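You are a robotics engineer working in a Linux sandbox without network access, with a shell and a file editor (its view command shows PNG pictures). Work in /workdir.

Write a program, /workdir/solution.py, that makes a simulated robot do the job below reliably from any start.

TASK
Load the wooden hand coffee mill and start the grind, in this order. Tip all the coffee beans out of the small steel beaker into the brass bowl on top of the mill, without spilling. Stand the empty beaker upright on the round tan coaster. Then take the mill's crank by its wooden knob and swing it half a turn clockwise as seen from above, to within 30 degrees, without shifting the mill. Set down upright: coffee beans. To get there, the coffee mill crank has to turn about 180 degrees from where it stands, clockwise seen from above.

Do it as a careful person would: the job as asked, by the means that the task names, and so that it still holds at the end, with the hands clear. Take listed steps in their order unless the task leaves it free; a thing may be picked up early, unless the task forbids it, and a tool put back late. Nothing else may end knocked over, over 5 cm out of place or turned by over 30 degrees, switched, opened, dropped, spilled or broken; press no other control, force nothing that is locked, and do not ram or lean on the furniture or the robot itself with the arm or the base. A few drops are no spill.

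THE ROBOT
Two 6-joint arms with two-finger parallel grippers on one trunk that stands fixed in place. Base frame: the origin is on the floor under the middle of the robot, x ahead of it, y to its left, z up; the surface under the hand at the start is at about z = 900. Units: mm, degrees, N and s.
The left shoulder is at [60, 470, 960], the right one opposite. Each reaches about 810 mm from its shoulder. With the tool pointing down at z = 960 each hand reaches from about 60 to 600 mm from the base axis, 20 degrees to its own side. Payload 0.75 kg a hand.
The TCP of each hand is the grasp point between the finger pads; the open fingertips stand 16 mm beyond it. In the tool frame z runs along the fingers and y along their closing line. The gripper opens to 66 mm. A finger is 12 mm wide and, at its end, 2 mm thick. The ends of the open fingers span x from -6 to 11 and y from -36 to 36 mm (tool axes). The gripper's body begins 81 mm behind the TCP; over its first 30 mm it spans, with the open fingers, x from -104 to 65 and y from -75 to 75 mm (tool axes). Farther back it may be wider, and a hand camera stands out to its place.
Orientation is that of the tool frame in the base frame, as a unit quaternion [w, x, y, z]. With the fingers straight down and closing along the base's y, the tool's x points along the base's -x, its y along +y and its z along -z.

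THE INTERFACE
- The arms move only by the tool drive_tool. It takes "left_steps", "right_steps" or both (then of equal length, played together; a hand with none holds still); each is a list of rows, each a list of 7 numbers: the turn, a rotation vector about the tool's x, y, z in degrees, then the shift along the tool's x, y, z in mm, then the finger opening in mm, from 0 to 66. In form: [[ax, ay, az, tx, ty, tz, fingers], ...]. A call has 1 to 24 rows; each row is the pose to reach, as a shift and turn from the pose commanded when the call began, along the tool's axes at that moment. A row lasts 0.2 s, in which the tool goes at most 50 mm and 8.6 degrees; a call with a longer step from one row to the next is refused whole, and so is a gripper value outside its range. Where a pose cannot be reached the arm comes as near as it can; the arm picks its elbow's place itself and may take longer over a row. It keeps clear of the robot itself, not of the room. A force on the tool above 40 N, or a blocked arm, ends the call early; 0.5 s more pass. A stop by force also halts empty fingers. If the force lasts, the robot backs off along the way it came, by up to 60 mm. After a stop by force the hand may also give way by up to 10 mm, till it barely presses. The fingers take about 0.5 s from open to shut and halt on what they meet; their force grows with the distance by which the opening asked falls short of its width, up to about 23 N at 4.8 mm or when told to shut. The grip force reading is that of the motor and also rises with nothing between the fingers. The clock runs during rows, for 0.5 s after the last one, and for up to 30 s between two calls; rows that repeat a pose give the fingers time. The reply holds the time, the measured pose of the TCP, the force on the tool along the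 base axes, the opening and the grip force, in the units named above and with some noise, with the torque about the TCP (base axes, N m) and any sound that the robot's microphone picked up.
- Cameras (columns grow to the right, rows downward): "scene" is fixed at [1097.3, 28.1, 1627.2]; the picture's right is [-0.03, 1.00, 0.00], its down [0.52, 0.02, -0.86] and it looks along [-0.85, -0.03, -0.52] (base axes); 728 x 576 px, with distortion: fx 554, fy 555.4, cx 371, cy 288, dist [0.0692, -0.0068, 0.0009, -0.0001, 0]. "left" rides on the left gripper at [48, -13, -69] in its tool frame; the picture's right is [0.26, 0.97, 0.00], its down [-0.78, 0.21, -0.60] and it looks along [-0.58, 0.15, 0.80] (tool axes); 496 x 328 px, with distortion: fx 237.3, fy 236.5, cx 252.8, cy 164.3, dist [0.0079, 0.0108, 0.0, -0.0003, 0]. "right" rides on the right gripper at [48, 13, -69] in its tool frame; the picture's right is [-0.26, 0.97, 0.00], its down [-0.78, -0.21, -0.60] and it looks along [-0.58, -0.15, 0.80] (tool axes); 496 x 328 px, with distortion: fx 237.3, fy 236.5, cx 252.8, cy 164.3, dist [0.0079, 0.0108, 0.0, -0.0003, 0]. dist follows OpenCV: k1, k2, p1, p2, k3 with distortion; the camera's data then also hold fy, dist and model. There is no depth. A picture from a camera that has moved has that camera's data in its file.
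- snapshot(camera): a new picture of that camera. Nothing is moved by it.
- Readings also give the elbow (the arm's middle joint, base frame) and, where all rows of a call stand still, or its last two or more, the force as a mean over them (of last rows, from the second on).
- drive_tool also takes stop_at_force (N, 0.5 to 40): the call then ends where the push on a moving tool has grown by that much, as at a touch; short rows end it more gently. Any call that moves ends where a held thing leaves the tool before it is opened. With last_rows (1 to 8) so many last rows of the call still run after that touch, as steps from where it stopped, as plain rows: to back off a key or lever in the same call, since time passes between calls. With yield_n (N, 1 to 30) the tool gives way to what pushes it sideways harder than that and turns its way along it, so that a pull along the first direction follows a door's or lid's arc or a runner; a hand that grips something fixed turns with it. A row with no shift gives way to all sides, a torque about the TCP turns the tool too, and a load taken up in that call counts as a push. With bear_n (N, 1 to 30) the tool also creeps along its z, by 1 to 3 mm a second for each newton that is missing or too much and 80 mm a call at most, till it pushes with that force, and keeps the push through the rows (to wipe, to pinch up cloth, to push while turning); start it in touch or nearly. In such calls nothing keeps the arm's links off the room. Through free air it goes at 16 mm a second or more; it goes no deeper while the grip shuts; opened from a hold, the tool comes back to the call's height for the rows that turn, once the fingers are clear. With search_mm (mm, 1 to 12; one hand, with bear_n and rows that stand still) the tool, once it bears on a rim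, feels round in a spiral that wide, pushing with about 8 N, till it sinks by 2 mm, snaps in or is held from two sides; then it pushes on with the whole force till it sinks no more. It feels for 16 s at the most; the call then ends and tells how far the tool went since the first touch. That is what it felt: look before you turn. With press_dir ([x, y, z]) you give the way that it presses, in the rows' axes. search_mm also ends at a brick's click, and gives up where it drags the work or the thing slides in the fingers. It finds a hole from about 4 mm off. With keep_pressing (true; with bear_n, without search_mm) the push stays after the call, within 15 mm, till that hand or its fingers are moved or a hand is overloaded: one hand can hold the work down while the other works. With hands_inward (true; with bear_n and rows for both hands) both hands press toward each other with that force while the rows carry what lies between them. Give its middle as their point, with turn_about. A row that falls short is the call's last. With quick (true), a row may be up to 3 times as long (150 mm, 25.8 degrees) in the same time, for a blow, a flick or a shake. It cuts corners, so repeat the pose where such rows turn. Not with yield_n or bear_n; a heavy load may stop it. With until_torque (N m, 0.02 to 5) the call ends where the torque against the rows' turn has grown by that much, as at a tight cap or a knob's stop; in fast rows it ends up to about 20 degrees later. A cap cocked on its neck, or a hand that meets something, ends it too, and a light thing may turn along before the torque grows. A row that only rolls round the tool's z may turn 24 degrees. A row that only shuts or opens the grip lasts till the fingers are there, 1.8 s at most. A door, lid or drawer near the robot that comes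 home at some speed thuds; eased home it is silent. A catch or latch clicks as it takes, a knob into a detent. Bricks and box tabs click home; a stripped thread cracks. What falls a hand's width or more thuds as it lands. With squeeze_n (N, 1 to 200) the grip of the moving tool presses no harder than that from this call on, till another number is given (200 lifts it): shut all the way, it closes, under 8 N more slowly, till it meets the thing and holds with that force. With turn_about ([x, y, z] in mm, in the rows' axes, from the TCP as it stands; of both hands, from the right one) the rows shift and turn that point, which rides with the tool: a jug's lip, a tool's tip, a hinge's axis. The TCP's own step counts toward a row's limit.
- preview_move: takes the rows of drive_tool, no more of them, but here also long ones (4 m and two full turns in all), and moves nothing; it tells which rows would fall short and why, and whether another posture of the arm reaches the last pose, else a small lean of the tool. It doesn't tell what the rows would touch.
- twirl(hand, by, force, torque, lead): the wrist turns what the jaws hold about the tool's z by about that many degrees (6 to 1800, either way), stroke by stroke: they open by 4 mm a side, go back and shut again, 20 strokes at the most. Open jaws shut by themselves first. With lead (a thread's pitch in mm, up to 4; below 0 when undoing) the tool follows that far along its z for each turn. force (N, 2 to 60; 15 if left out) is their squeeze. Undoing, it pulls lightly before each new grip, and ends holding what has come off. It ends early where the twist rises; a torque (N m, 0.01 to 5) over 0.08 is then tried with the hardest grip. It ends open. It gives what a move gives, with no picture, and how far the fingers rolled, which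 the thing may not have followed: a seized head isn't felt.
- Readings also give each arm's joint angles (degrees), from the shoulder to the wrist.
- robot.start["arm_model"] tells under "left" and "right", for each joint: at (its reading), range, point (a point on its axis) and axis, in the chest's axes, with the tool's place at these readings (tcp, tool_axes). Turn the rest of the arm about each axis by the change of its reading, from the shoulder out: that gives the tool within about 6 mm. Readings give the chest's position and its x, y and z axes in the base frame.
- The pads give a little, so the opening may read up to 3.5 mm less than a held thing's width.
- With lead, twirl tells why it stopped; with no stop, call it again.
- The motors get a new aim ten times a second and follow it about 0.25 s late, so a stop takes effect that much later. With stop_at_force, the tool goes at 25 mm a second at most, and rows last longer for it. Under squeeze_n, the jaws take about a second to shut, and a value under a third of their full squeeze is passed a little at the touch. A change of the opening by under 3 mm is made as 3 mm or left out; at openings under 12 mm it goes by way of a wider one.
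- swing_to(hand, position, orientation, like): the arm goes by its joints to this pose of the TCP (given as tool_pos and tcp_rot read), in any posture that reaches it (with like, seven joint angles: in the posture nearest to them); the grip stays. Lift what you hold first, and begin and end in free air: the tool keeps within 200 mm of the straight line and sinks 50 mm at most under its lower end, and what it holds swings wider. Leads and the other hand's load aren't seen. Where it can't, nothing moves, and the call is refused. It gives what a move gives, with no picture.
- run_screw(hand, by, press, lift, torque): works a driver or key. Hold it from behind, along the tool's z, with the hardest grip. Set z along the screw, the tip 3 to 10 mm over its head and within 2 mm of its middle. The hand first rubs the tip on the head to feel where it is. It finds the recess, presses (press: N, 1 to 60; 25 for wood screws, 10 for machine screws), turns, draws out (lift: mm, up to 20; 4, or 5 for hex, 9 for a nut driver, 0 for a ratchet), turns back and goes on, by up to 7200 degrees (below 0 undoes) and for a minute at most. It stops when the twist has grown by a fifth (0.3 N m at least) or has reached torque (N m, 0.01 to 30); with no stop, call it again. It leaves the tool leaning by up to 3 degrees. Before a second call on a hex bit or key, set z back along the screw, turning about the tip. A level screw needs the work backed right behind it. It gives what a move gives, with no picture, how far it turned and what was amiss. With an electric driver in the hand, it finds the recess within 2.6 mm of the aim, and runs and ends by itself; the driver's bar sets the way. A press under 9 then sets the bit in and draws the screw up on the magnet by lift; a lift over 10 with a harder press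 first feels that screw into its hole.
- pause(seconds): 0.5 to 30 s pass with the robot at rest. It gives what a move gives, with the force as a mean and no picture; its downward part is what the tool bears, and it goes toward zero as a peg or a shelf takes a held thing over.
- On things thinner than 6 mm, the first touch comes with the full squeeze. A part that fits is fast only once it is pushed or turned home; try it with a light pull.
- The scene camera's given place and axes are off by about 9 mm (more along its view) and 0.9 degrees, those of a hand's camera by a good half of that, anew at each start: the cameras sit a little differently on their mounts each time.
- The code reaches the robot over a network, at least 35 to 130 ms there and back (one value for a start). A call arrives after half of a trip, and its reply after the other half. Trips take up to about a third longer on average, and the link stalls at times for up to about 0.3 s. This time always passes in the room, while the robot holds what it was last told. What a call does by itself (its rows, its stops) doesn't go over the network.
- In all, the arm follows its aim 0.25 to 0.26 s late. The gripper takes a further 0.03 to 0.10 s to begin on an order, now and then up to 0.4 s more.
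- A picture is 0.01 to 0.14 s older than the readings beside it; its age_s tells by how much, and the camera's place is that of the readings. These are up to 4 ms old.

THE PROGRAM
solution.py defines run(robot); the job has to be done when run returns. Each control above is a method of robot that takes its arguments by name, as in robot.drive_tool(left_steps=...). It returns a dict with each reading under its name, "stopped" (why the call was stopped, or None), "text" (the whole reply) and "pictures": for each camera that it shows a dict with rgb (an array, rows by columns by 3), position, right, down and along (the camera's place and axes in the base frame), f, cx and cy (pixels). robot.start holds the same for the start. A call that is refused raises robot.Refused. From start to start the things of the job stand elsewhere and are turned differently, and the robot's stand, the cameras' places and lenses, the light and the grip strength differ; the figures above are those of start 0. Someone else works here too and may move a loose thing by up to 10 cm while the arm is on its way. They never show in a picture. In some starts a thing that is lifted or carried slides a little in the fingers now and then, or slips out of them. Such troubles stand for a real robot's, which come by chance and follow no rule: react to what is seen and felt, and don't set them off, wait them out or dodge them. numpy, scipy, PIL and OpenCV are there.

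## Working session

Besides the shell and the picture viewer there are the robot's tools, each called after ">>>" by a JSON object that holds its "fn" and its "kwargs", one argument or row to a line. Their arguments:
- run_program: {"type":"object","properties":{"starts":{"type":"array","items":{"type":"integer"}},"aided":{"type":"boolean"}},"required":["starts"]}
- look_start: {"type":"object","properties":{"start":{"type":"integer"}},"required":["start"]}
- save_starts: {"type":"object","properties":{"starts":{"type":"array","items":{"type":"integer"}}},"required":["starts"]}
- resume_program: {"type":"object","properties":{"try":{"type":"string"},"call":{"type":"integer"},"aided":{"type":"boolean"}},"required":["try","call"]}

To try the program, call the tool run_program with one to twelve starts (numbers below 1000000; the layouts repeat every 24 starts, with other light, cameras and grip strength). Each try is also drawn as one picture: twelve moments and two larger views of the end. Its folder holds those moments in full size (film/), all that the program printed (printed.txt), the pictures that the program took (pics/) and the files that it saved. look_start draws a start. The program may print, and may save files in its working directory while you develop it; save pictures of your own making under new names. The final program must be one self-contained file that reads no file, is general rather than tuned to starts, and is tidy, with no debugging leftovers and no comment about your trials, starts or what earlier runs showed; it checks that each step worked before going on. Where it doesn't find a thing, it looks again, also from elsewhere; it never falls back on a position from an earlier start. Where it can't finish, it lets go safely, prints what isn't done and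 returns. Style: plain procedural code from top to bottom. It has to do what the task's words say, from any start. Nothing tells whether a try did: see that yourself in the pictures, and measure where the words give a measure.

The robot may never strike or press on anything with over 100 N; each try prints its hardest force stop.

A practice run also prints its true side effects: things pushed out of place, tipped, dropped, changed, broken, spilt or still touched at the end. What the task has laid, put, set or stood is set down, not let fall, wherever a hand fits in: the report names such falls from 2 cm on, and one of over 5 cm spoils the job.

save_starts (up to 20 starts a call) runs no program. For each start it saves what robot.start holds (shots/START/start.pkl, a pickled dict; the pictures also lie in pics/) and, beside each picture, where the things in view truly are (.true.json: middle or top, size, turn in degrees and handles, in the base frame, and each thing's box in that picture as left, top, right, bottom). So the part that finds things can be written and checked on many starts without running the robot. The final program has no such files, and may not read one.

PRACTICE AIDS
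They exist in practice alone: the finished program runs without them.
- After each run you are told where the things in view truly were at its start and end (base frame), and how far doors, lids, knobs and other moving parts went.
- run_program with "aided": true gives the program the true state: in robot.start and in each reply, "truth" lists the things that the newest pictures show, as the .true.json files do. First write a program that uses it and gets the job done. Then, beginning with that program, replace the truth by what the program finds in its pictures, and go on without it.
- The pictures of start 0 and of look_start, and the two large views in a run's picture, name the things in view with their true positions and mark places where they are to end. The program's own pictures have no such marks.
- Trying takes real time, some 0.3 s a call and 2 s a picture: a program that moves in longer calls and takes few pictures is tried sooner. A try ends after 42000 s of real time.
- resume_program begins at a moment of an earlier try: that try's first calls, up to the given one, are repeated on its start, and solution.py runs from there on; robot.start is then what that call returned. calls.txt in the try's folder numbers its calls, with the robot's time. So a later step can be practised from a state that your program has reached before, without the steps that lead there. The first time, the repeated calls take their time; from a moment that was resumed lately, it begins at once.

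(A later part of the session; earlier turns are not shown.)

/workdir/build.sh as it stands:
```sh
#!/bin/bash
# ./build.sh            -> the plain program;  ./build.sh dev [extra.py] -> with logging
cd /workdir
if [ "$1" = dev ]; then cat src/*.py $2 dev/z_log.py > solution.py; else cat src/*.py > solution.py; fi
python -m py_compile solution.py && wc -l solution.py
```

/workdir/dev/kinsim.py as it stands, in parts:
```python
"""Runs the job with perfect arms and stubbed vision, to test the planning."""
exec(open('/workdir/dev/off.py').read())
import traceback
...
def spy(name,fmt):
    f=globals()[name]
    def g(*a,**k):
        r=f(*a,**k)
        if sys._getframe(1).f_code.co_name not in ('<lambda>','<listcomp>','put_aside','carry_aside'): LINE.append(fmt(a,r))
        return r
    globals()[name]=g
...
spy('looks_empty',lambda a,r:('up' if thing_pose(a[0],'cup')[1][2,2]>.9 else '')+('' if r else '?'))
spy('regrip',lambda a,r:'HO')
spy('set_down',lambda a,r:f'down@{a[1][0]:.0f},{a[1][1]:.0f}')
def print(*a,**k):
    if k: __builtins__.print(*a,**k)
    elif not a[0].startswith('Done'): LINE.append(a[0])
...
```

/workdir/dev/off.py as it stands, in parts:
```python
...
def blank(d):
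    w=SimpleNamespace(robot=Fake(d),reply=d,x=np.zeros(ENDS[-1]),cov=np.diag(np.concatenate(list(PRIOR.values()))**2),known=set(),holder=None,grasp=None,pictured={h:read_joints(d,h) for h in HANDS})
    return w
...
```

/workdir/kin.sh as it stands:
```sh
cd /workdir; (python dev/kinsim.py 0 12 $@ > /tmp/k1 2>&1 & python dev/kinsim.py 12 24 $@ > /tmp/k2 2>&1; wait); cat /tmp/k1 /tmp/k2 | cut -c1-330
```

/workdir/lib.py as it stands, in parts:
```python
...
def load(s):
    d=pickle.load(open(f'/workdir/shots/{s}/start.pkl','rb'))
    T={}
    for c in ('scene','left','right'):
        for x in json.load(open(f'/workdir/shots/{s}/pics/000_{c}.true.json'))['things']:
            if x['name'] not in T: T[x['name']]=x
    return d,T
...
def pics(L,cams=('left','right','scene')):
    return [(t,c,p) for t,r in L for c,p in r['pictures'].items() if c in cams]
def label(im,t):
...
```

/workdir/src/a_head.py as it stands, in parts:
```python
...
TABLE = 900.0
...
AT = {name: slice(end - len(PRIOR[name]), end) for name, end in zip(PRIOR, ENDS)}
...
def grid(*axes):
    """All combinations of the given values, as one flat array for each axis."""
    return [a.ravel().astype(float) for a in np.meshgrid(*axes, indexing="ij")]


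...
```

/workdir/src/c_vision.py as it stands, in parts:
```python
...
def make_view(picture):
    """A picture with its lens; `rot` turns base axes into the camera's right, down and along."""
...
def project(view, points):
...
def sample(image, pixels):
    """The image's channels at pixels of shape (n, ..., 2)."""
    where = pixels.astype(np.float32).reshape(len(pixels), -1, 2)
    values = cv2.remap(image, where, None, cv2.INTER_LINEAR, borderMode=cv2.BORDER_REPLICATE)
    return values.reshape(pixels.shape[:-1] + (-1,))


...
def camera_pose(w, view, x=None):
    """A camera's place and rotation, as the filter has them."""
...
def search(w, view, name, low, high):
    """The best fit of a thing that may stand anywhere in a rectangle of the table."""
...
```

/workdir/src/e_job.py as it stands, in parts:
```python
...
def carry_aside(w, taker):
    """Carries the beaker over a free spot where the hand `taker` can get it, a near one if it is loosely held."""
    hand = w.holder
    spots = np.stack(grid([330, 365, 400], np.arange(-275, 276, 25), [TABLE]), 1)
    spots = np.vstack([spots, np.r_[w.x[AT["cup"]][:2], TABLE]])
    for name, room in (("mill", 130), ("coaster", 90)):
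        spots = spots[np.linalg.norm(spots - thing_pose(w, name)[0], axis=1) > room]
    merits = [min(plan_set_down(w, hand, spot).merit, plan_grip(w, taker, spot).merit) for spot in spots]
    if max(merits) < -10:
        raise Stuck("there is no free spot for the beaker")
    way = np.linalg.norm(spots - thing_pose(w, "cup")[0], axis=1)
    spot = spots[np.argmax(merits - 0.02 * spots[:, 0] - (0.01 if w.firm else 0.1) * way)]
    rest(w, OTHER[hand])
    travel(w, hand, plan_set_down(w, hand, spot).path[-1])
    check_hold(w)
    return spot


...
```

```bash
cd /workdir && ls runs/024_start105 runs/024_start105/pics | head -60; sed -n '85,125p' runs/024_start105/calls.txt | cut -c1-220
```

```text
runs/024_start105:
calls.txt
film
film.png
pics
printed.txt
solution.py

runs/024_start105/pics:
000_left.json
000_left.png
000_right.json
000_right.png
000_scene.json
000_scene.png
002_scene.json
002_scene.png
004_scene.json
004_scene.png
006_scene.json
006_scene.png
009_left.json
009_left.png
013_left.json
013_left.png
018_right.json
018_right.png
023_right.json
023_right.png
026_right.json
026_right.png
034_right.json
034_right.png
041_right.json
041_right.png
045_left.json
045_left.png
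049_right.json
049_right.png
051_left.json
051_left.png
055_right.json
055_right.png
057_left.json
057_left.png
061_right.json
061_right.png
065_right.json
065_right.png
069_right.json
069_right.png
073_right.json
073_right.png
078_left.json
078_left.png
085_right.json
085_right.png
092_right.json
092_right.png
094_right.json
85 130.0 s drive_tool
86 131.1 s drive_tool
87 133.5 s drive_tool
88 136.5 s drive_tool
89 137.7 s swing_to
90 140.8 s swing_to
91 142.9 s swing_to
92 144.1 s pause
93 144.2 s snapshot
94 147.6 s swing_to
95 148.8 s swing_to
96 150.0 s pause
97 150.2 s snapshot
98 152.0 s drive_tool
99 153.2 s pause
100 153.3 s snapshot
101 155.7 s drive_tool
102 157.3 s drive_tool
103 158.7 s drive_tool
104 161.2 s drive_tool
105 163.1 s drive_tool
106 164.4 s swing_to
107 167.1 s swing_to
108 168.3 s pause
109 168.4 s snapshot
110 170.2 s swing_to
111 171.4 s pause
112 171.5 s snapshot
113 173.1 s swing_to
114 175.0 s swing_to
115 176.2 s pause
116 176.3 s snapshot
117 178.2 s swing_to
118 179.8 s swing_to
119 181.0 s pause
120 181.1 s snapshot
121 182.8 s swing_to
122 184.3 s swing_to
123 185.5 s pause
124 185.7 s snapshot
125 187.3 s swing_to
```

View /workdir/runs/024_start105/film.png

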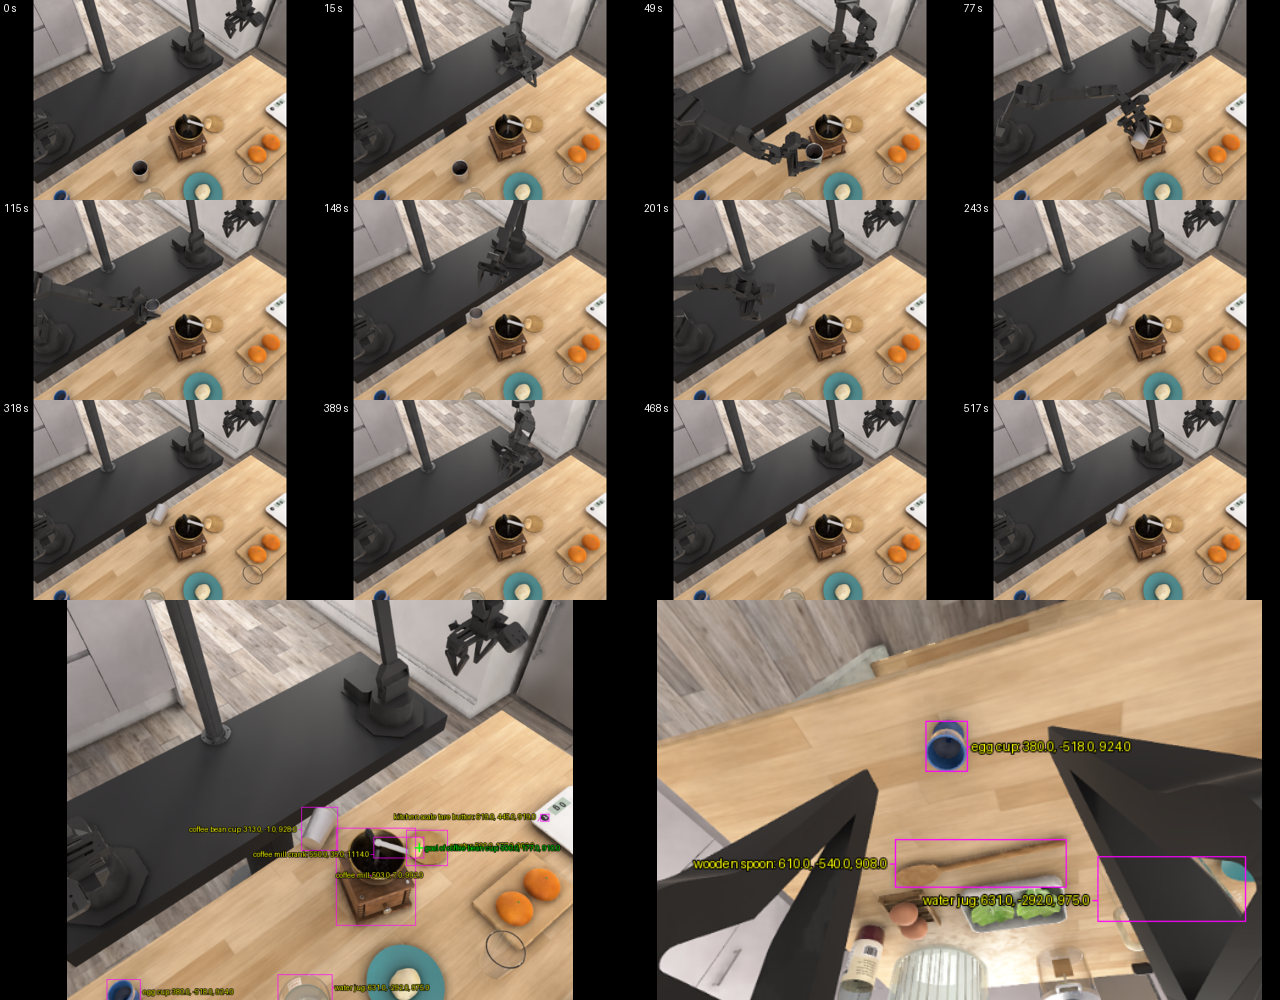

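```bash
cd /workdir && cp solution.py /tmp/solution_024.py && cp -r src /tmp/src_024 && python - <<'EOF'
import cv2,numpy as np
P='/workdir/runs/024_start105/pics/'
ims=[cv2.imread(P+f) for f in ('094_left.png','097_left.png','100_left.png') if cv2.imread(P+f) is not None]
import glob
fs=sorted(glob.glob(P+'*.png'));print([f.split('/')[-1] for f in fs[20:34]])
sel=[f for f in fs if 90<int(f.split('/')[-1][:3])<135][:8]
ims=[cv2.resize(cv2.imread(f),(496,328)) for f in sel]
while len(ims)%3: ims.append(ims[0]*0)
cv2.imwrite('/tmp/a.png',np.vstack([np.hstack(ims[i:i+3]) for i in range(0,len(ims),3)]))
print([f.split('/')[-1] for f in sel])
EOF
./build.sh dev
```

```text
['069_right.png', '073_right.png', '078_left.png', '085_right.png', '092_right.png', '094_right.png', '115_left.png', '120_left.png', '123_left.png', '134_scene.png', '137_right.png', '141_right.png', '146_left.png', '150_left.png']
['092_right.png', '094_right.png', '115_left.png', '120_left.png', '123_left.png', '134_scene.png']
1630 solution.py[ WARN:0@0.008] global loadsave.cpp:275 findDecoder imread_('/workdir/runs/024_start105/pics/094_left.png'): can't open/read file: check file path/integrity
[ WARN:0@0.008] global loadsave.cpp:275 findDecoder imread_('/workdir/runs/024_start105/pics/097_left.png'): can't open/read file: check file path/integrity
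[ WARN:0@0.008] global loadsave.cpp:275 findDecoder imread_('/workdir/runs/024_start105/pics/100_left.png'): can't open/read file: check file path/integrity
```

View /tmp/a.png

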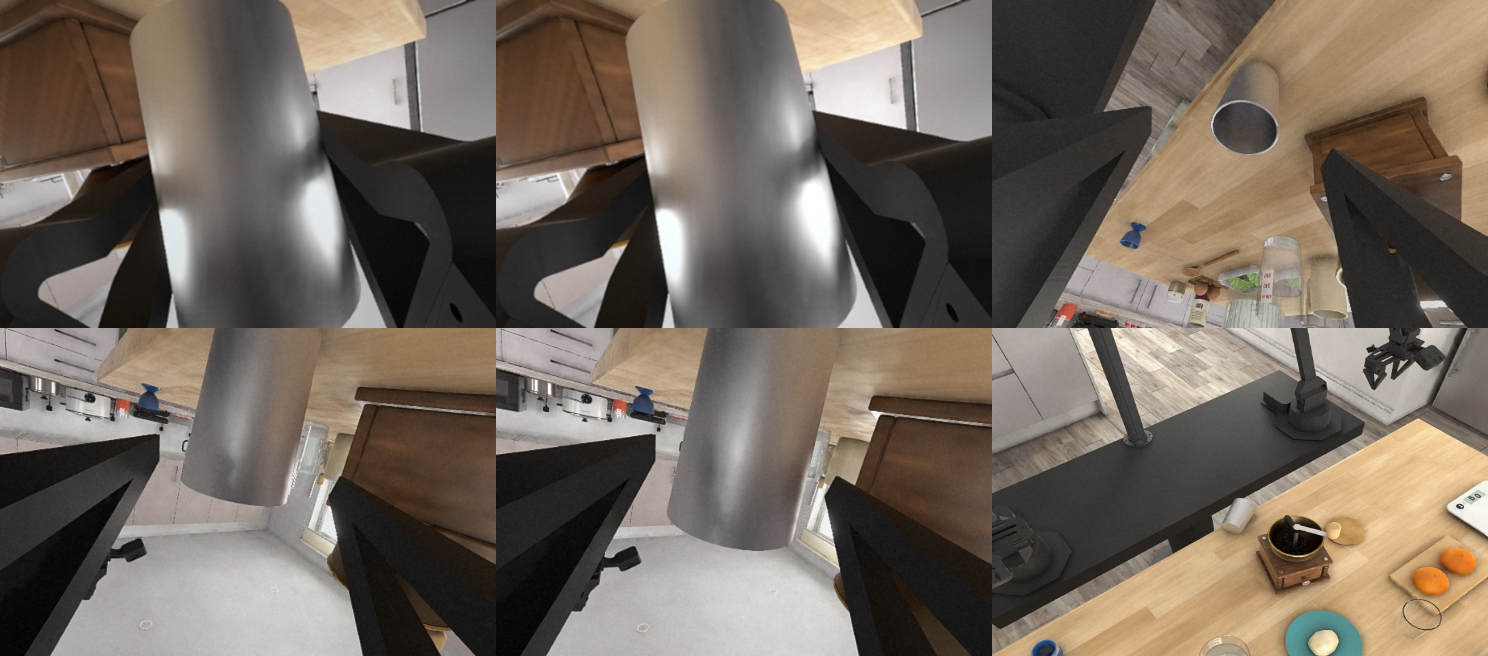

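>>> {"fn": "run_program", "kwargs": {
  "starts": [105],
  "aided": true
}}

```text
start 105: the program ran to its end; ended at 362 s after 223 calls; force stops 0; side effects: none; picture: runs/025_start105/film.png
truly, at the start (base frame, mm): coffee bean cup middle [492.0, -229.0, 943.0], turned 179.0 degrees; coffee mill middle [503.0, 7.0, 992.0], turned 71.0 degrees; coaster middle [500.0, 177.0, 903.0], turned 128.0 degrees; coffee mill crank middle [550.0, 35.0, 1113.0], turned to 40.0 degrees (shut 0.0, open 360.0); egg cup middle [380.0, -518.0, 924.0], turned 90.0 degrees; kitchen scale tare button middle [619.0, 445.0, 919.0], slid to -0.0 (shut 0.0, open 2.0); wooden spoon middle [610.0, -540.0, 908.0], turned -87.0 degrees; water jug middle [631.0, -292.0, 975.0], turned -100.0 degrees
truly, at the end (base frame, mm): coffee bean cup middle [500.0, 177.0, 950.0], turned -126.0 degrees; coffee mill middle [503.0, 7.0, 992.0], turned 71.0 degrees; coaster middle [500.0, 177.0, 904.0], turned 128.0 degrees; coffee mill crank middle [458.0, -24.0, 1114.0], turned to 216.1 degrees (shut 0.0, open 360.0); egg cup middle [380.0, -518.0, 924.0], turned 90.0 degrees; kitchen scale tare button middle [619.0, 445.0, 919.0], slid to -0.0 (shut 0.0, open 2.0); wooden spoon middle [610.0, -540.0, 908.0], turned -87.0 degrees; water jug middle [631.0, -292.0, 975.0], turned -100.0 degrees
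truly, parts that move: coffee mill crank turns from 0 (shut) to 360 (open) degrees: 40 at the start, 40 to 216.1 on the way, 216.1 at the end; kitchen scale tare button slides from 0 (shut) to 2 (open) mm: -0 at the start, -0 to -0 on the way, -0 at the end; soda maker button slides from 0 (shut) to 12 (open) mm: -0 at the start, -0 to -0 on the way, -0 at the end
Done: the beans are in the mill, the beaker stands on the coaster and the crank is turned.
```

```bash
cd /workdir && cat lib.py | head -30; ls shots | tr '\n' ' '; cat > dev/t35.py <<'EOF'
"""top views of the table's near edge"""
exec(open('/workdir/dev/off.py').read())
ims=[]
for s in range(24):
    d,T=load(s);v=make_view(d['pictures']['scene'])
    # shift by the true coaster place, to take out the camera's error
    w=blank(d);v.camera='scene';v.given=SimpleNamespace(eye=v.eye,rot=v.rot)
    c=np.array(T['coaster']['centre'][:2]);r=search(w,v,'coaster',c-60,c+60);off=r.x[AT['coaster']]-c
    v.eye,v.rot=camera_pose(w,v,r.x)
    xs,ys=np.meshgrid(np.arange(150,450,1.5),np.arange(-400,400,4),indexing='ij')
    P=np.stack([xs+off[0],ys+off[1],0*xs+900],-1)
    im=np.clip(sample(v.image,project(v,P))*140,0,255).astype(np.uint8).copy()
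    for x in (200,250,300,350): im[int((x-150)/1.5),::3]=(0,255,0) if x!=300 else (255,0,0)
    cv2.putText(im,f"{s} jug{T.get('water jug',{'centre':[0]})['centre'][0]:.0f}",(2,195),0,.5,(0,0,255),1);ims.append(im)
cv2.imwrite('/tmp/a.png',np.vstack([np.hstack(ims[i:i+6]) for i in range(0,24,6)])[...,::-1])
EOF
OMP_NUM_THREADS=1 python dev/t35.py
```

```text
import json,pickle,numpy as np,cv2
from PIL import Image
def load(s):
    d=pickle.load(open(f'/workdir/shots/{s}/start.pkl','rb'))
    T={}
    for c in ('scene','left','right'):
        for x in json.load(open(f'/workdir/shots/{s}/pics/000_{c}.true.json'))['things']:
            if x['name'] not in T: T[x['name']]=x
    return d,T
def sheet(ims,cols,path):
    h=max(i.shape[0] for i in ims);w=max(i.shape[1] for i in ims)
    rows=(len(ims)+cols-1)//cols
    W=np.zeros((rows*h,cols*w,3),np.uint8)
    for k,i in enumerate(ims):
        W[(k//cols)*h:(k//cols)*h+i.shape[0],(k%cols)*w:(k%cols)*w+i.shape[1]]=i
    Image.fromarray(W).save(path)
def crop(rgb,cx,cy,r,scale):
    M=np.array([[scale,0,(r-cx)*scale],[0,scale,(r-cy)*scale]],float)
    return cv2.warpAffine(rgb,M,(int(2*r*scale),int(2*r*scale)),flags=cv2.INTER_CUBIC)
import glob
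def log(run,start=None):
    d=glob.glob(f'/workdir/runs/{run:03d}_'+('*' if start is None else f'start{start}'))[0]
    return pickle.load(open(d+'/log.pkl','rb'))
def pics(L,cams=('left','right','scene')):
    return [(t,c,p) for t,r in L for c,p in r['pictures'].items() if c in cams]
def label(im,t):
    im=np.ascontiguousarray(im).copy(); cv2.putText(im,t,(4,14),0,0.5,(255,255,0),1,cv2.LINE_AA); return im
0 1 10 11 12 13 14 15 16 17 18 19 2 20 21 22 23 24 25 26 27 28 29 3 30 31 32 33 34 35 36 37 38 39 4 40 41 42 43 44 45 46 47 48 49 5 50 51 52 53 54 55 56 57 58 59 6 60 61 62 63 64 65 66 67 68 69 7 70 71 72 73 74 75 76 77 78 79 8 9 
```

View /tmp/a.png

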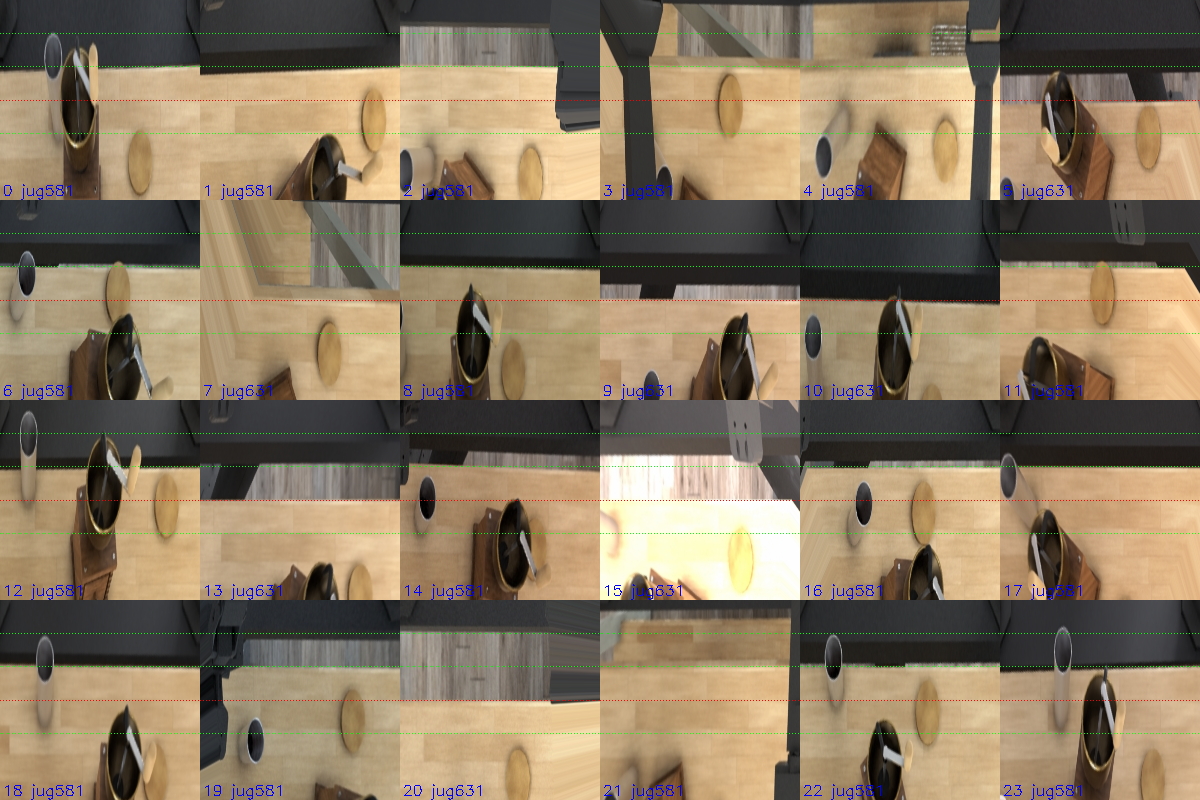

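```bash
cd /workdir && python - <<'EOF'
def sub(f,a,b):
    s=open(f).read(); assert s.count(a)==1,(f,a,s.count(a)); open(f,'w').write(s.replace(a,b))
sub('src/e_job.py','''    spots = np.stack(grid([330, 365, 400], np.arange(-275, 276, 25), [TABLE]), 1)
    spots = np.vstack([spots, np.r_[w.x[AT["cup"]][:2], TABLE]])
''','''    spots = np.stack(grid([345, 370, 395, 420], np.arange(-275, 276, 25), [TABLE]), 1)
    spots = np.vstack([spots, np.r_[w.x[AT["cup"]][:2], TABLE]])
''')
sub('src/e_job.py','''    spot = spots[np.argmax(merits - 0.02 * spots[:, 0] - (0.01 if w.firm else 0.1) * way)]
''','''    near_edge = np.maximum(390 - spots[:, 0], 0) ** 2 / 200
    spot = spots[np.argmax(merits - near_edge - (0.01 if w.firm else 0.1) * way)]
''')
s=open('dev/kinsim.py').read()
s=s.replace("not in ('<lambda>','<listcomp>',","not in ('take_cup','<lambda>','<listcomp>',")
s=s.replace("spy('regrip'","spy('carry_aside',lambda a,r:f'aside@{r[0]:.0f},{r[1]:.0f}')\nspy('regrip'")
open('dev/kinsim.py','w').write(s)
EOF
export OMP_NUM_THREADS=1; for a in "" "100 5" "100 6"; do ./kin.sh $a | grep -E "Trouble|Not|STUCK|aside|Error" | sed -E 's/\|(pour[LR]|POUR|[LR][0-9-])[^|]*//g' | cut -c1-200; done
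```

```text
19 gripR 24 -80/23/e106|gripL 24 0/23/e84|HO|?|aside@395,0|up|setL 24|setR 22|down@331,205| gap 28 n 102
19 coaster[406 211]|gripR 24 -80/23/e106|gripL 24 0/23/e84|HO|?|aside@395,0|up|setL 11|setR -31|down@406,212| gap 22 n 103
19 cup[ 311 -212]|gripR 24 -80/23/e113|gripL 24 0/23/e84|HO|?|aside@395,0|up|setL 24|setR 22|down@331,205| gap 28 n 102
```

```bash
cd /workdir && python - <<'EOF'
s=open('dev/kinsim.py').read()
s=s.replace("if sys._getframe(1).f_code.co_name not in","if not name.startswith('plan') or sys._getframe(1).f_code.co_name not in")
open('dev/kinsim.py','w').write(s)
EOF
export OMP_NUM_THREADS=1; for a in "" "100 5" "100 6"; do ./kin.sh $a | grep -E "Trouble|Not|STUCK|aside|Error" | sed -E 's/\|(pour[LR]|POUR|down|[LR][0-9-])[^|]*//g' | cut -c1-160; done
```

```text
1 gripR 27 0/23/e131||setR -144|setL 23|aside@370,-125|gripL 23 40/23/e75|HO|setL 23|setR -145| gap 29 n 112
9 gripR 28 0/23/e140||setR -145|setL 25|aside@395,-125|gripL 23 40/23/e71|HO|setL 26|setR -145| gap 31 n 125
12 gripR 25 -80/23/e128||setR -145|setL 23|aside@370,125|gripL 28 0/23/e146|HO|setL 23|setR -145| gap 28 n 106
13 gripR 28 0/23/e143||setR -145|setL 25|aside@370,0|gripL 26 0/23/e126|HO|setL 26|setR -145| gap 33 n 114
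17 gripR 24 -80/23/e122||setR -21|setL 24|aside@395,75|gripL 27 0/23/e135|HO|setL 25|setR -22| gap 28 n 102
18 gripR 24 -80/23/e114||setR -145|setL 22|aside@395,-100|gripL 24 48/23/e67|HO|setL 23|setR -145| gap 28 n 124
19 gripR 24 -80/23/e106|aside@395,-175|gripL 24 0/23/e84|HO|?|aside@395,0|up|setL 24|setR 22| gap 28 n 102
23 gripR 24 -80/23/e104||setR -5|setL 24|aside@395,100|gripL 27 0/23/e139|HO|setL 26|setR -6| gap 28 n 116
2 mill[400 -47]|gripR 24 -72/23/e114||setR -12|setL 25|aside@370,200|gripL 24 80/23/e102|HO|setL 25|setR -19| gap 28 n 104
4 coaster[452 194]|gripR 24 -80/23/e113||setR -145|setL 26|aside@370,125|gripL 28 0/23/e146|HO|setL 27|setR -145| gap 28 n 104
9 cup[ 428 -304]|gripR 24 -80/23/e104||setR -145|setL 25|aside@395,-125|gripL 23 40/23/e71|HO|setL 26|setR -145| gap 28 n 127
10 mill[486 -44]|gripR 24 -80/23/e101||setR -16|setL 25|aside@395,175|gripL 25 0/23/e149|HO|setL 26|setR -21| gap 28 n 116
12 cup[ 327 -300]|gripR 24 -80/23/e122||setR -145|setL 23|aside@370,125|gripL 28 0/23/e146|HO|setL 23|setR -145| gap 28 n 106
13 coaster[437 309]|gripR 28 0/23/e143||setR -144|setL 23|aside@370,0|gripL 26 0/23/e126|HO|setL 23|setR -145| gap 32 n 116
17 coaster[558 181]|gripR 24 -80/23/e122||setR -144|setL 24|aside@395,75|gripL 27 0/23/e135|HO|setL 25|setR -145| gap 28 n 102
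18 mill[562   0]|gripR 24 -80/23/e114||setR -145|setL 23|aside@395,0|gripL 26 0/23/e123|HO|setL 24|setR -145| gap 14 n 141
19 coaster[406 211]|gripR 24 -80/23/e106|aside@395,-175|gripL 24 0/23/e84|HO|?|aside@395,0|up|setL 11|setR -31| gap 22 n 103
21 coaster[558  86]|gripR 23 24/23/e146||setR -12|setL 22|aside@420,150|gripL 28 0/23/e142|HO|setL 24|setR -12| gap 32 n 101
23 mill[543 -51]|gripR 24 -80/23/e104||setR 5|setL 24|aside@395,0|gripL 26 0/23/e123|HO|setL 26|setR 3| gap 28 n 123
1 mill[563 -31]|gripR 27 0/23/e131||setR -144|setL 23|aside@395,0|gripL 26 0/23/e123|HO|setL 23|setR -145| gap 16 n 150
9 coaster[547 240]|gripR 28 0/23/e140||setR -144|setL 25|aside@395,-125|gripL 23 40/23/e71|HO|setL 26|setR -145| gap 31 n 125
12 coaster[282 337]|gripR 25 -80/23/e128||setR -144|setL 23|aside@370,125|gripL 28 0/23/e146|HO|setL 23|setR -145| gap 28 n 106
13 cup[ 533 -394]|gripR 28 0/23/e143||setR -145|setL 25|aside@370,0|gripL 26 0/23/e126|HO|setL 26|setR -145| gap 33 n 114
14 coaster[435 177]|gripR 25 -80/23/e124||setR -16|setL 26|aside@345,100|gripL 28 0/23/e145|HO|setL 27|setR -16| gap 28 n 104
17 cup[ 324 -214]|gripR 24 -80/23/e112||setR -21|setL 24|aside@395,75|gripL 27 0/23/e135|HO|setL 25|setR -22| gap 28 n 102
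18 mill[452  -9]|gripR 24 -80/23/e114||setR -145|setL 22|aside@370,-200|gripL 18 24/23/e69|HO|setL 23|setR -145| gap 28 n 116
19 cup[ 311 -212]|gripR 24 -80/23/e113|aside@395,-175|gripL 24 0/23/e84|HO|?|aside@395,0|up|setL 24|setR 22| gap 28 n 102
21 mill[ 371 -117]|gripR 23 24/23/e146||setR 2|setL 23|aside@395,50|gripL 27 0/23/e131|HO|setL 25|setR 2| gap 29 n 103
23 coaster[496 137]|gripR 24 -80/23/e104||setR -36|setL 25|aside@395,100|gripL 27 0/23/e139|HO|setL 26|setR -37| gap 28 n 116
```

```bash
cd /workdir && diff -r /tmp/src_024 src; ./build.sh dev
```

```text
diff -r /tmp/src_024/e_job.py src/e_job.py
141c141
<     spots = np.stack(grid([330, 365, 400], np.arange(-275, 276, 25), [TABLE]), 1)
---
>     spots = np.stack(grid([345, 370, 395, 420], np.arange(-275, 276, 25), [TABLE]), 1)
149c149,150
<     spot = spots[np.argmax(merits - 0.02 * spots[:, 0] - (0.01 if w.firm else 0.1) * way)]
---
>     near_edge = np.maximum(390 - spots[:, 0], 0) ** 2 / 200
>     spot = spots[np.argmax(merits - near_edge - (0.01 if w.firm else 0.1) * way)]
1631 solution.py
```

>>> {"fn": "run_program", "kwargs": {
  "starts": [49,57,60,61,65,66,67,71],
  "aided": true
}}

```text
start 49: the program ran to its end; ended at 359 s after 226 calls; force stops 0; side effects: none; picture: runs/026_start49/film.png
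truly, at the start (base frame, mm): coffee bean cup middle [522.0, -192.0, 943.0], turned 81.0 degrees; coffee mill middle [480.0, -33.0, 992.0], turned 119.0 degrees; coaster middle [332.0, 288.0, 903.0], turned 89.0 degrees; coffee mill crank middle [490.0, 21.0, 1113.0], turned to 40.0 degrees (shut 0.0, open 360.0); egg cup middle [358.0, -550.0, 924.0], turned 90.0 degrees; water jug middle [581.0, -442.0, 975.0], turned -100.0 degrees; kitchen scale tare button middle [569.0, 295.0, 919.0], slid to -0.0 (shut 0.0, open 2.0); wooden spoon middle [560.0, -690.0, 908.0], turned -87.0 degrees; kitchen scale middle [655.0, 350.0, 909.0], turned -90.0 degrees
truly, at the end (base frame, mm): coffee bean cup middle [332.0, 286.0, 950.0], turned 167.0 degrees; coffee mill middle [480.0, -33.0, 992.0], turned 119.0 degrees; coaster middle [332.0, 288.0, 904.0], turned 88.0 degrees; coffee mill crank middle [473.0, -87.0, 1114.0], turned to 216.3 degrees (shut 0.0, open 360.0); egg cup middle [358.0, -550.0, 924.0], turned 90.0 degrees; water jug middle [581.0, -442.0, 975.0], turned -100.0 degrees; kitchen scale tare button middle [569.0, 295.0, 919.0], slid to -0.0 (shut 0.0, open 2.0); wooden spoon middle [560.0, -690.0, 908.0], turned -87.0 degrees
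truly, parts that move: coffee mill crank turns from 0 (shut) to 360 (open) degrees: 40 at the start, 40 to 216.3 on the way, 216.3 at the end; kitchen scale tare button slides from 0 (shut) to 2 (open) mm: -0 at the start, -0 to -0 on the way, -0 at the end; soda maker button slides from 0 (shut) to 12 (open) mm: -0 at the start, -0 to -0 on the way, -0 at the end
Done: the beans are in the mill, the beaker stands on the coaster and the crank is turned.

start 57: the program ran to its end; ended at 357 s after 224 calls; force stops 0; side effects: none; picture: runs/026_start57/film.png
truly, at the start (base frame, mm): coffee bean cup middle [492.0, -229.0, 943.0], turned 179.0 degrees; coffee mill middle [503.0, 7.0, 992.0], turned 71.0 degrees; coaster middle [500.0, 177.0, 903.0], turned 128.0 degrees; coffee mill crank middle [550.0, 35.0, 1113.0], turned to 40.0 degrees (shut 0.0, open 360.0); egg cup middle [380.0, -518.0, 924.0], turned 90.0 degrees; kitchen scale tare button middle [619.0, 445.0, 919.0], slid to -0.0 (shut 0.0, open 2.0); wooden spoon middle [610.0, -540.0, 908.0], turned -87.0 degrees; water jug middle [631.0, -292.0, 975.0], turned -100.0 degrees
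truly, at the end (base frame, mm): coffee bean cup middle [500.0, 176.0, 950.0], turned 177.0 degrees; coffee mill middle [503.0, 7.0, 992.0], turned 71.0 degrees; coaster middle [500.0, 177.0, 904.0], turned 128.0 degrees; coffee mill crank middle [458.0, -25.0, 1114.0], turned to 216.1 degrees (shut 0.0, open 360.0); egg cup middle [380.0, -518.0, 924.0], turned 90.0 degrees; kitchen scale tare button middle [619.0, 445.0, 919.0], slid to -0.0 (shut 0.0, open 2.0); wooden spoon middle [610.0, -540.0, 908.0], turned -87.0 degrees; water jug middle [631.0, -292.0, 975.0], turned -100.0 degrees
truly, parts that move: coffee mill crank turns from 0 (shut) to 360 (open) degrees: 40 at the start, 40 to 216.1 on the way, 216.1 at the end; kitchen scale tare button slides from 0 (shut) to 2 (open) mm: -0 at the start, -0 to -0 on the way, -0 at the end; soda maker button slides from 0 (shut) to 12 (open) mm: -0 at the start, -0 to -0 on the way, -0 at the end
Done: the beans are in the mill, the beaker stands on the coaster and the crank is turned.

start 60: the program ran to its end; ended at 315 s after 204 calls; force stops 0; side effects: none; picture: runs/026_start60/film.png
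truly, at the start (base frame, mm): coffee bean cup middle [278.0, -285.0, 943.0], turned -168.0 degrees; coffee mill middle [410.0, -45.0, 992.0], turned 99.0 degrees; coaster middle [312.0, 261.0, 903.0], turned 77.0 degrees; coffee mill crank middle [438.0, 2.0, 1113.0], turned to 40.0 degrees (shut 0.0, open 360.0); egg cup middle [270.0, -550.0, 924.0], turned 90.0 degrees; water jug middle [581.0, -442.0, 975.0], turned -100.0 degrees; kitchen scale tare button middle [569.0, 295.0, 919.0], slid to -0.0 (shut 0.0, open 2.0); wooden spoon middle [560.0, -690.0, 908.0], turned -87.0 degrees; kitchen scale middle [655.0, 350.0, 909.0], turned -90.0 degrees
truly, at the end (base frame, mm): coffee bean cup middle [313.0, 262.0, 950.0], turned -85.0 degrees; coffee mill middle [410.0, -45.0, 992.0], turned 99.0 degrees; coaster middle [313.0, 261.0, 904.0], turned 77.0 degrees; coffee mill crank middle [385.0, -93.0, 1114.0], turned to 216.7 degrees (shut 0.0, open 360.0); egg cup middle [270.0, -550.0, 924.0], turned 90.0 degrees; water jug middle [581.0, -442.0, 975.0], turned -100.0 degrees; kitchen scale tare button middle [569.0, 295.0, 919.0], slid to -0.0 (shut 0.0, open 2.0); wooden spoon middle [560.0, -690.0, 908.0], turned -87.0 degrees
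truly, parts that move: coffee mill crank turns from 0 (shut) to 360 (open) degrees: 40 at the start, 40 to 216.7 on the way, 216.7 at the end; kitchen scale tare button slides from 0 (shut) to 2 (open) mm: -0 at the start, -0 to -0 on the way, -0 at the end
Done: the beans are in the mill, the beaker stands on the coaster and the crank is turned.

start 61: the program ran to its end; ended at 329 s after 204 calls; force stops 0; side effects: none; picture: runs/026_start61/film.png
truly, at the start (base frame, mm): coffee bean cup middle [509.0, -310.0, 943.0], turned -32.0 degrees; coffee mill middle [510.0, -64.0, 992.0], turned 70.0 degrees; coaster middle [445.0, 233.0, 903.0], turned -47.0 degrees; coffee mill crank middle [557.0, -37.0, 1113.0], turned to 40.0 degrees (shut 0.0, open 360.0); egg cup middle [380.0, -561.0, 924.0], turned 90.0 degrees; water jug middle [631.0, -492.0, 975.0], turned -100.0 degrees
truly, at the end (base frame, mm): coffee bean cup middle [445.0, 233.0, 950.0], turned 31.0 degrees; coffee mill middle [510.0, -64.0, 992.0], turned 70.0 degrees; coaster middle [445.0, 233.0, 904.0], turned -47.0 degrees; coffee mill crank middle [465.0, -95.0, 1114.0], turned to 215.9 degrees (shut 0.0, open 360.0); egg cup middle [380.0, -561.0, 924.0], turned 90.0 degrees; water jug middle [631.0, -492.0, 975.0], turned -100.0 degrees
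truly, parts that move: coffee mill crank turns from 0 (shut) to 360 (open) degrees: 40 at the start, 39.8 to 215.9 on the way, 215.9 at the end; kitchen scale tare button slides from 0 (shut) to 2 (open) mm: -0 at the start, -0 to -0 on the way, -0 at the end; soda maker button slides from 0 (shut) to 12 (open) mm: -0 at the start, -0 to -0 on the way, -0 at the end
Done: the beans are in the mill, the beaker stands on the coaster and the crank is turned.

start 65: the program ran to its end; ended at 298 s after 185 calls; force stops 0; side effects: none; picture: runs/026_start65/film.png
truly, at the start (base frame, mm): coffee bean cup middle [317.0, -283.0, 943.0], turned -55.0 degrees; coffee mill middle [458.0, -82.0, 992.0], turned 66.0 degrees; coaster middle [498.0, 102.0, 903.0], turned -86.0 degrees; coffee mill crank middle [507.0, -58.0, 1113.0], turned to 40.0 degrees (shut 0.0, open 360.0); egg cup middle [330.0, -616.0, 924.0], turned 90.0 degrees; water jug middle [581.0, -392.0, 975.0], turned -100.0 degrees; kitchen scale tare button middle [569.0, 345.0, 919.0], slid to -0.0 (shut 0.0, open 2.0); wooden spoon middle [560.0, -640.0, 908.0], turned -87.0 degrees; kitchen scale middle [655.0, 400.0, 909.0], turned -90.0 degrees
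truly, at the end (base frame, mm): coffee bean cup middle [498.0, 102.0, 950.0], turned 5.0 degrees; coffee mill middle [458.0, -82.0, 992.0], turned 66.0 degrees; coaster middle [498.0, 102.0, 904.0], turned -86.0 degrees; coffee mill crank middle [412.0, -111.0, 1113.0], turned to 213.8 degrees (shut 0.0, open 360.0); egg cup middle [330.0, -616.0, 924.0], turned 90.0 degrees; water jug middle [581.0, -392.0, 975.0], turned -100.0 degrees; kitchen scale tare button middle [569.0, 345.0, 919.0], slid to -0.0 (shut 0.0, open 2.0); wooden spoon middle [560.0, -640.0, 908.0], turned -87.0 degrees; kitchen scale middle [655.0, 400.0, 909.0], turned -90.0 degrees
truly, parts that move: coffee mill crank turns from 0 (shut) to 360 (open) degrees: 40 at the start, 40 to 213.8 on the way, 213.8 at the end; kitchen scale tare button slides from 0 (shut) to 2 (open) mm: -0 at the start, -0 to -0 on the way, -0 at the end; soda maker button slides from 0 (shut) to 12 (open) mm: -0 at the start, -0 to -0 on the way, -0 at the end
Done: the beans are in the mill, the beaker stands on the coaster and the crank is turned.

start 66: the program ran to its end; ended at 401 s after 246 calls; force stops 0; side effects: none; picture: runs/026_start66/film.png
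truly, at the start (base frame, mm): coffee bean cup middle [317.0, -223.0, 943.0], turned -103.0 degrees; coffee mill middle [498.0, 33.0, 992.0], turned 87.0 degrees; coaster middle [416.0, 217.0, 903.0], turned 170.0 degrees; coffee mill crank middle [535.0, 73.0, 1113.0], turned to 40.0 degrees (shut 0.0, open 360.0); egg cup middle [330.0, -493.0, 924.0], turned 90.0 degrees; kitchen scale tare button middle [569.0, 395.0, 919.0], slid to -0.0 (shut 0.0, open 2.0); water jug middle [581.0, -342.0, 975.0], turned -100.0 degrees; wooden spoon middle [560.0, -590.0, 908.0], turned -87.0 degrees; kitchen scale middle [655.0, 450.0, 909.0], turned -90.0 degrees
truly, at the end (base frame, mm): coffee bean cup middle [417.0, 218.0, 950.0], turned -11.0 degrees; coffee mill middle [498.0, 33.0, 992.0], turned 87.0 degrees; coaster middle [416.0, 217.0, 904.0], turned 170.0 degrees; coffee mill crank middle [461.0, -7.0, 1113.0], turned to 219.6 degrees (shut 0.0, open 360.0); egg cup middle [330.0, -493.0, 924.0], turned 90.0 degrees; water jug middle [581.0, -342.0, 975.0], turned -100.0 degrees; kitchen scale tare button middle [569.0, 395.0, 919.0], slid to -0.0 (shut 0.0, open 2.0); wooden spoon middle [560.0, -590.0, 908.0], turned -87.0 degrees; kitchen scale middle [655.0, 450.0, 909.0], turned -90.0 degrees
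truly, parts that move: coffee mill crank turns from 0 (shut) to 360 (open) degrees: 40 at the start, 40 to 219.6 on the way, 219.6 at the end; kitchen scale tare button slides from 0 (shut) to 2 (open) mm: -0 at the start, -0 to -0 on the way, -0 at the end; pasta thickness dial turns from 0 (shut) to 180 (open) degrees: 0 at the start, 0 to 0 on the way, 0 at the end; soda maker button slides from 0 (shut) to 12 (open) mm: -0 at the start, -0 to -0 on the way, -0 at the end
Done: the beans are in the mill, the beaker stands on the coaster and the crank is turned.

start 67: the program ran to its end; ended at 302 s after 189 calls; force stops 0; side effects: none; picture: runs/026_start67/film.png
truly, at the start (base frame, mm): coffee bean cup middle [369.0, -223.0, 943.0], turned -54.0 degrees; coffee mill middle [498.0, 112.0, 992.0], turned 81.0 degrees; coaster middle [331.0, 205.0, 903.0], turned -19.0 degrees; coffee mill crank middle [539.0, 148.0, 1113.0], turned to 40.0 degrees (shut 0.0, open 360.0); egg cup middle [330.0, -499.0, 924.0], turned 90.0 degrees; water jug middle [581.0, -342.0, 975.0], turned -100.0 degrees; kitchen scale tare button middle [569.0, 395.0, 919.0], slid to -0.0 (shut 0.0, open 2.0); wooden spoon middle [560.0, -590.0, 908.0], turned -87.0 degrees; kitchen scale middle [655.0, 450.0, 909.0], turned -90.0 degrees
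truly, at the end (base frame, mm): coffee bean cup middle [332.0, 206.0, 950.0], turned 46.0 degrees; coffee mill middle [498.0, 112.0, 992.0], turned 81.0 degrees; coaster middle [331.0, 205.0, 904.0], turned -19.0 degrees; coffee mill crank middle [457.0, 76.0, 1114.0], turned to 219.0 degrees (shut 0.0, open 360.0); egg cup middle [330.0, -499.0, 924.0], turned 90.0 degrees; kitchen scale tare button middle [569.0, 395.0, 919.0], slid to -0.0 (shut 0.0, open 2.0); water jug middle [581.0, -342.0, 975.0], turned -100.0 degrees; wooden spoon middle [560.0, -590.0, 908.0], turned -87.0 degrees; kitchen scale middle [655.0, 450.0, 909.0], turned -90.0 degrees
truly, parts that move: coffee mill crank turns from 0 (shut) to 360 (open) degrees: 40 at the start, 40 to 219 on the way, 219 at the end; kitchen scale tare button slides from 0 (shut) to 2 (open) mm: -0 at the start, -0 to -0 on the way, -0 at the end; soda maker button slides from 0 (shut) to 12 (open) mm: -0 at the start, -0 to -0 on the way, -0 at the end
Done: the beans are in the mill, the beaker stands on the coaster and the crank is turned.

start 71: the program ran to its end; ended at 340 s after 203 calls; force stops 0; side effects: none; picture: runs/026_start71/film.png
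truly, at the start (base frame, mm): coffee bean cup middle [312.0, -156.0, 943.0], turned 86.0 degrees; coffee mill middle [476.0, -47.0, 992.0], turned 72.0 degrees; coaster middle [425.0, 206.0, 903.0], turned 33.0 degrees; coffee mill crank middle [522.0, -18.0, 1113.0], turned to 40.0 degrees (shut 0.0, open 360.0); egg cup middle [278.0, -500.0, 924.0], turned 90.0 degrees; water jug middle [581.0, -392.0, 975.0], turned -100.0 degrees; kitchen scale tare button middle [569.0, 345.0, 919.0], slid to -0.0 (shut 0.0, open 2.0); wooden spoon middle [560.0, -640.0, 908.0], turned -87.0 degrees; kitchen scale middle [655.0, 400.0, 909.0], turned -90.0 degrees
truly, at the end (base frame, mm): coffee bean cup middle [425.0, 206.0, 950.0], turned 136.0 degrees; coffee mill middle [476.0, -47.0, 992.0], turned 72.0 degrees; coaster middle [425.0, 206.0, 904.0], turned 33.0 degrees; coffee mill crank middle [432.0, -79.0, 1113.0], turned to 215.6 degrees (shut 0.0, open 360.0); egg cup middle [278.0, -500.0, 924.0], turned 90.0 degrees; water jug middle [581.0, -392.0, 975.0], turned -100.0 degrees; kitchen scale tare button middle [569.0, 345.0, 919.0], slid to -0.0 (shut 0.0, open 2.0); wooden spoon middle [560.0, -640.0, 908.0], turned -87.0 degrees; kitchen scale middle [655.0, 400.0, 909.0], turned -90.0 degrees
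truly, parts that move: coffee mill crank turns from 0 (shut) to 360 (open) degrees: 40 at the start, 40 to 215.6 on the way, 215.6 at the end; kitchen scale tare button slides from 0 (shut) to 2 (open) mm: -0 at the start, -0 to -0 on the way, -0 at the end; soda maker button slides from 0 (shut) to 12 (open) mm: -0 at the start, -0 to -0 on the way, -0 at the end
Done: the beans are in the mill, the beaker stands on the coaster and the crank is turned.
```

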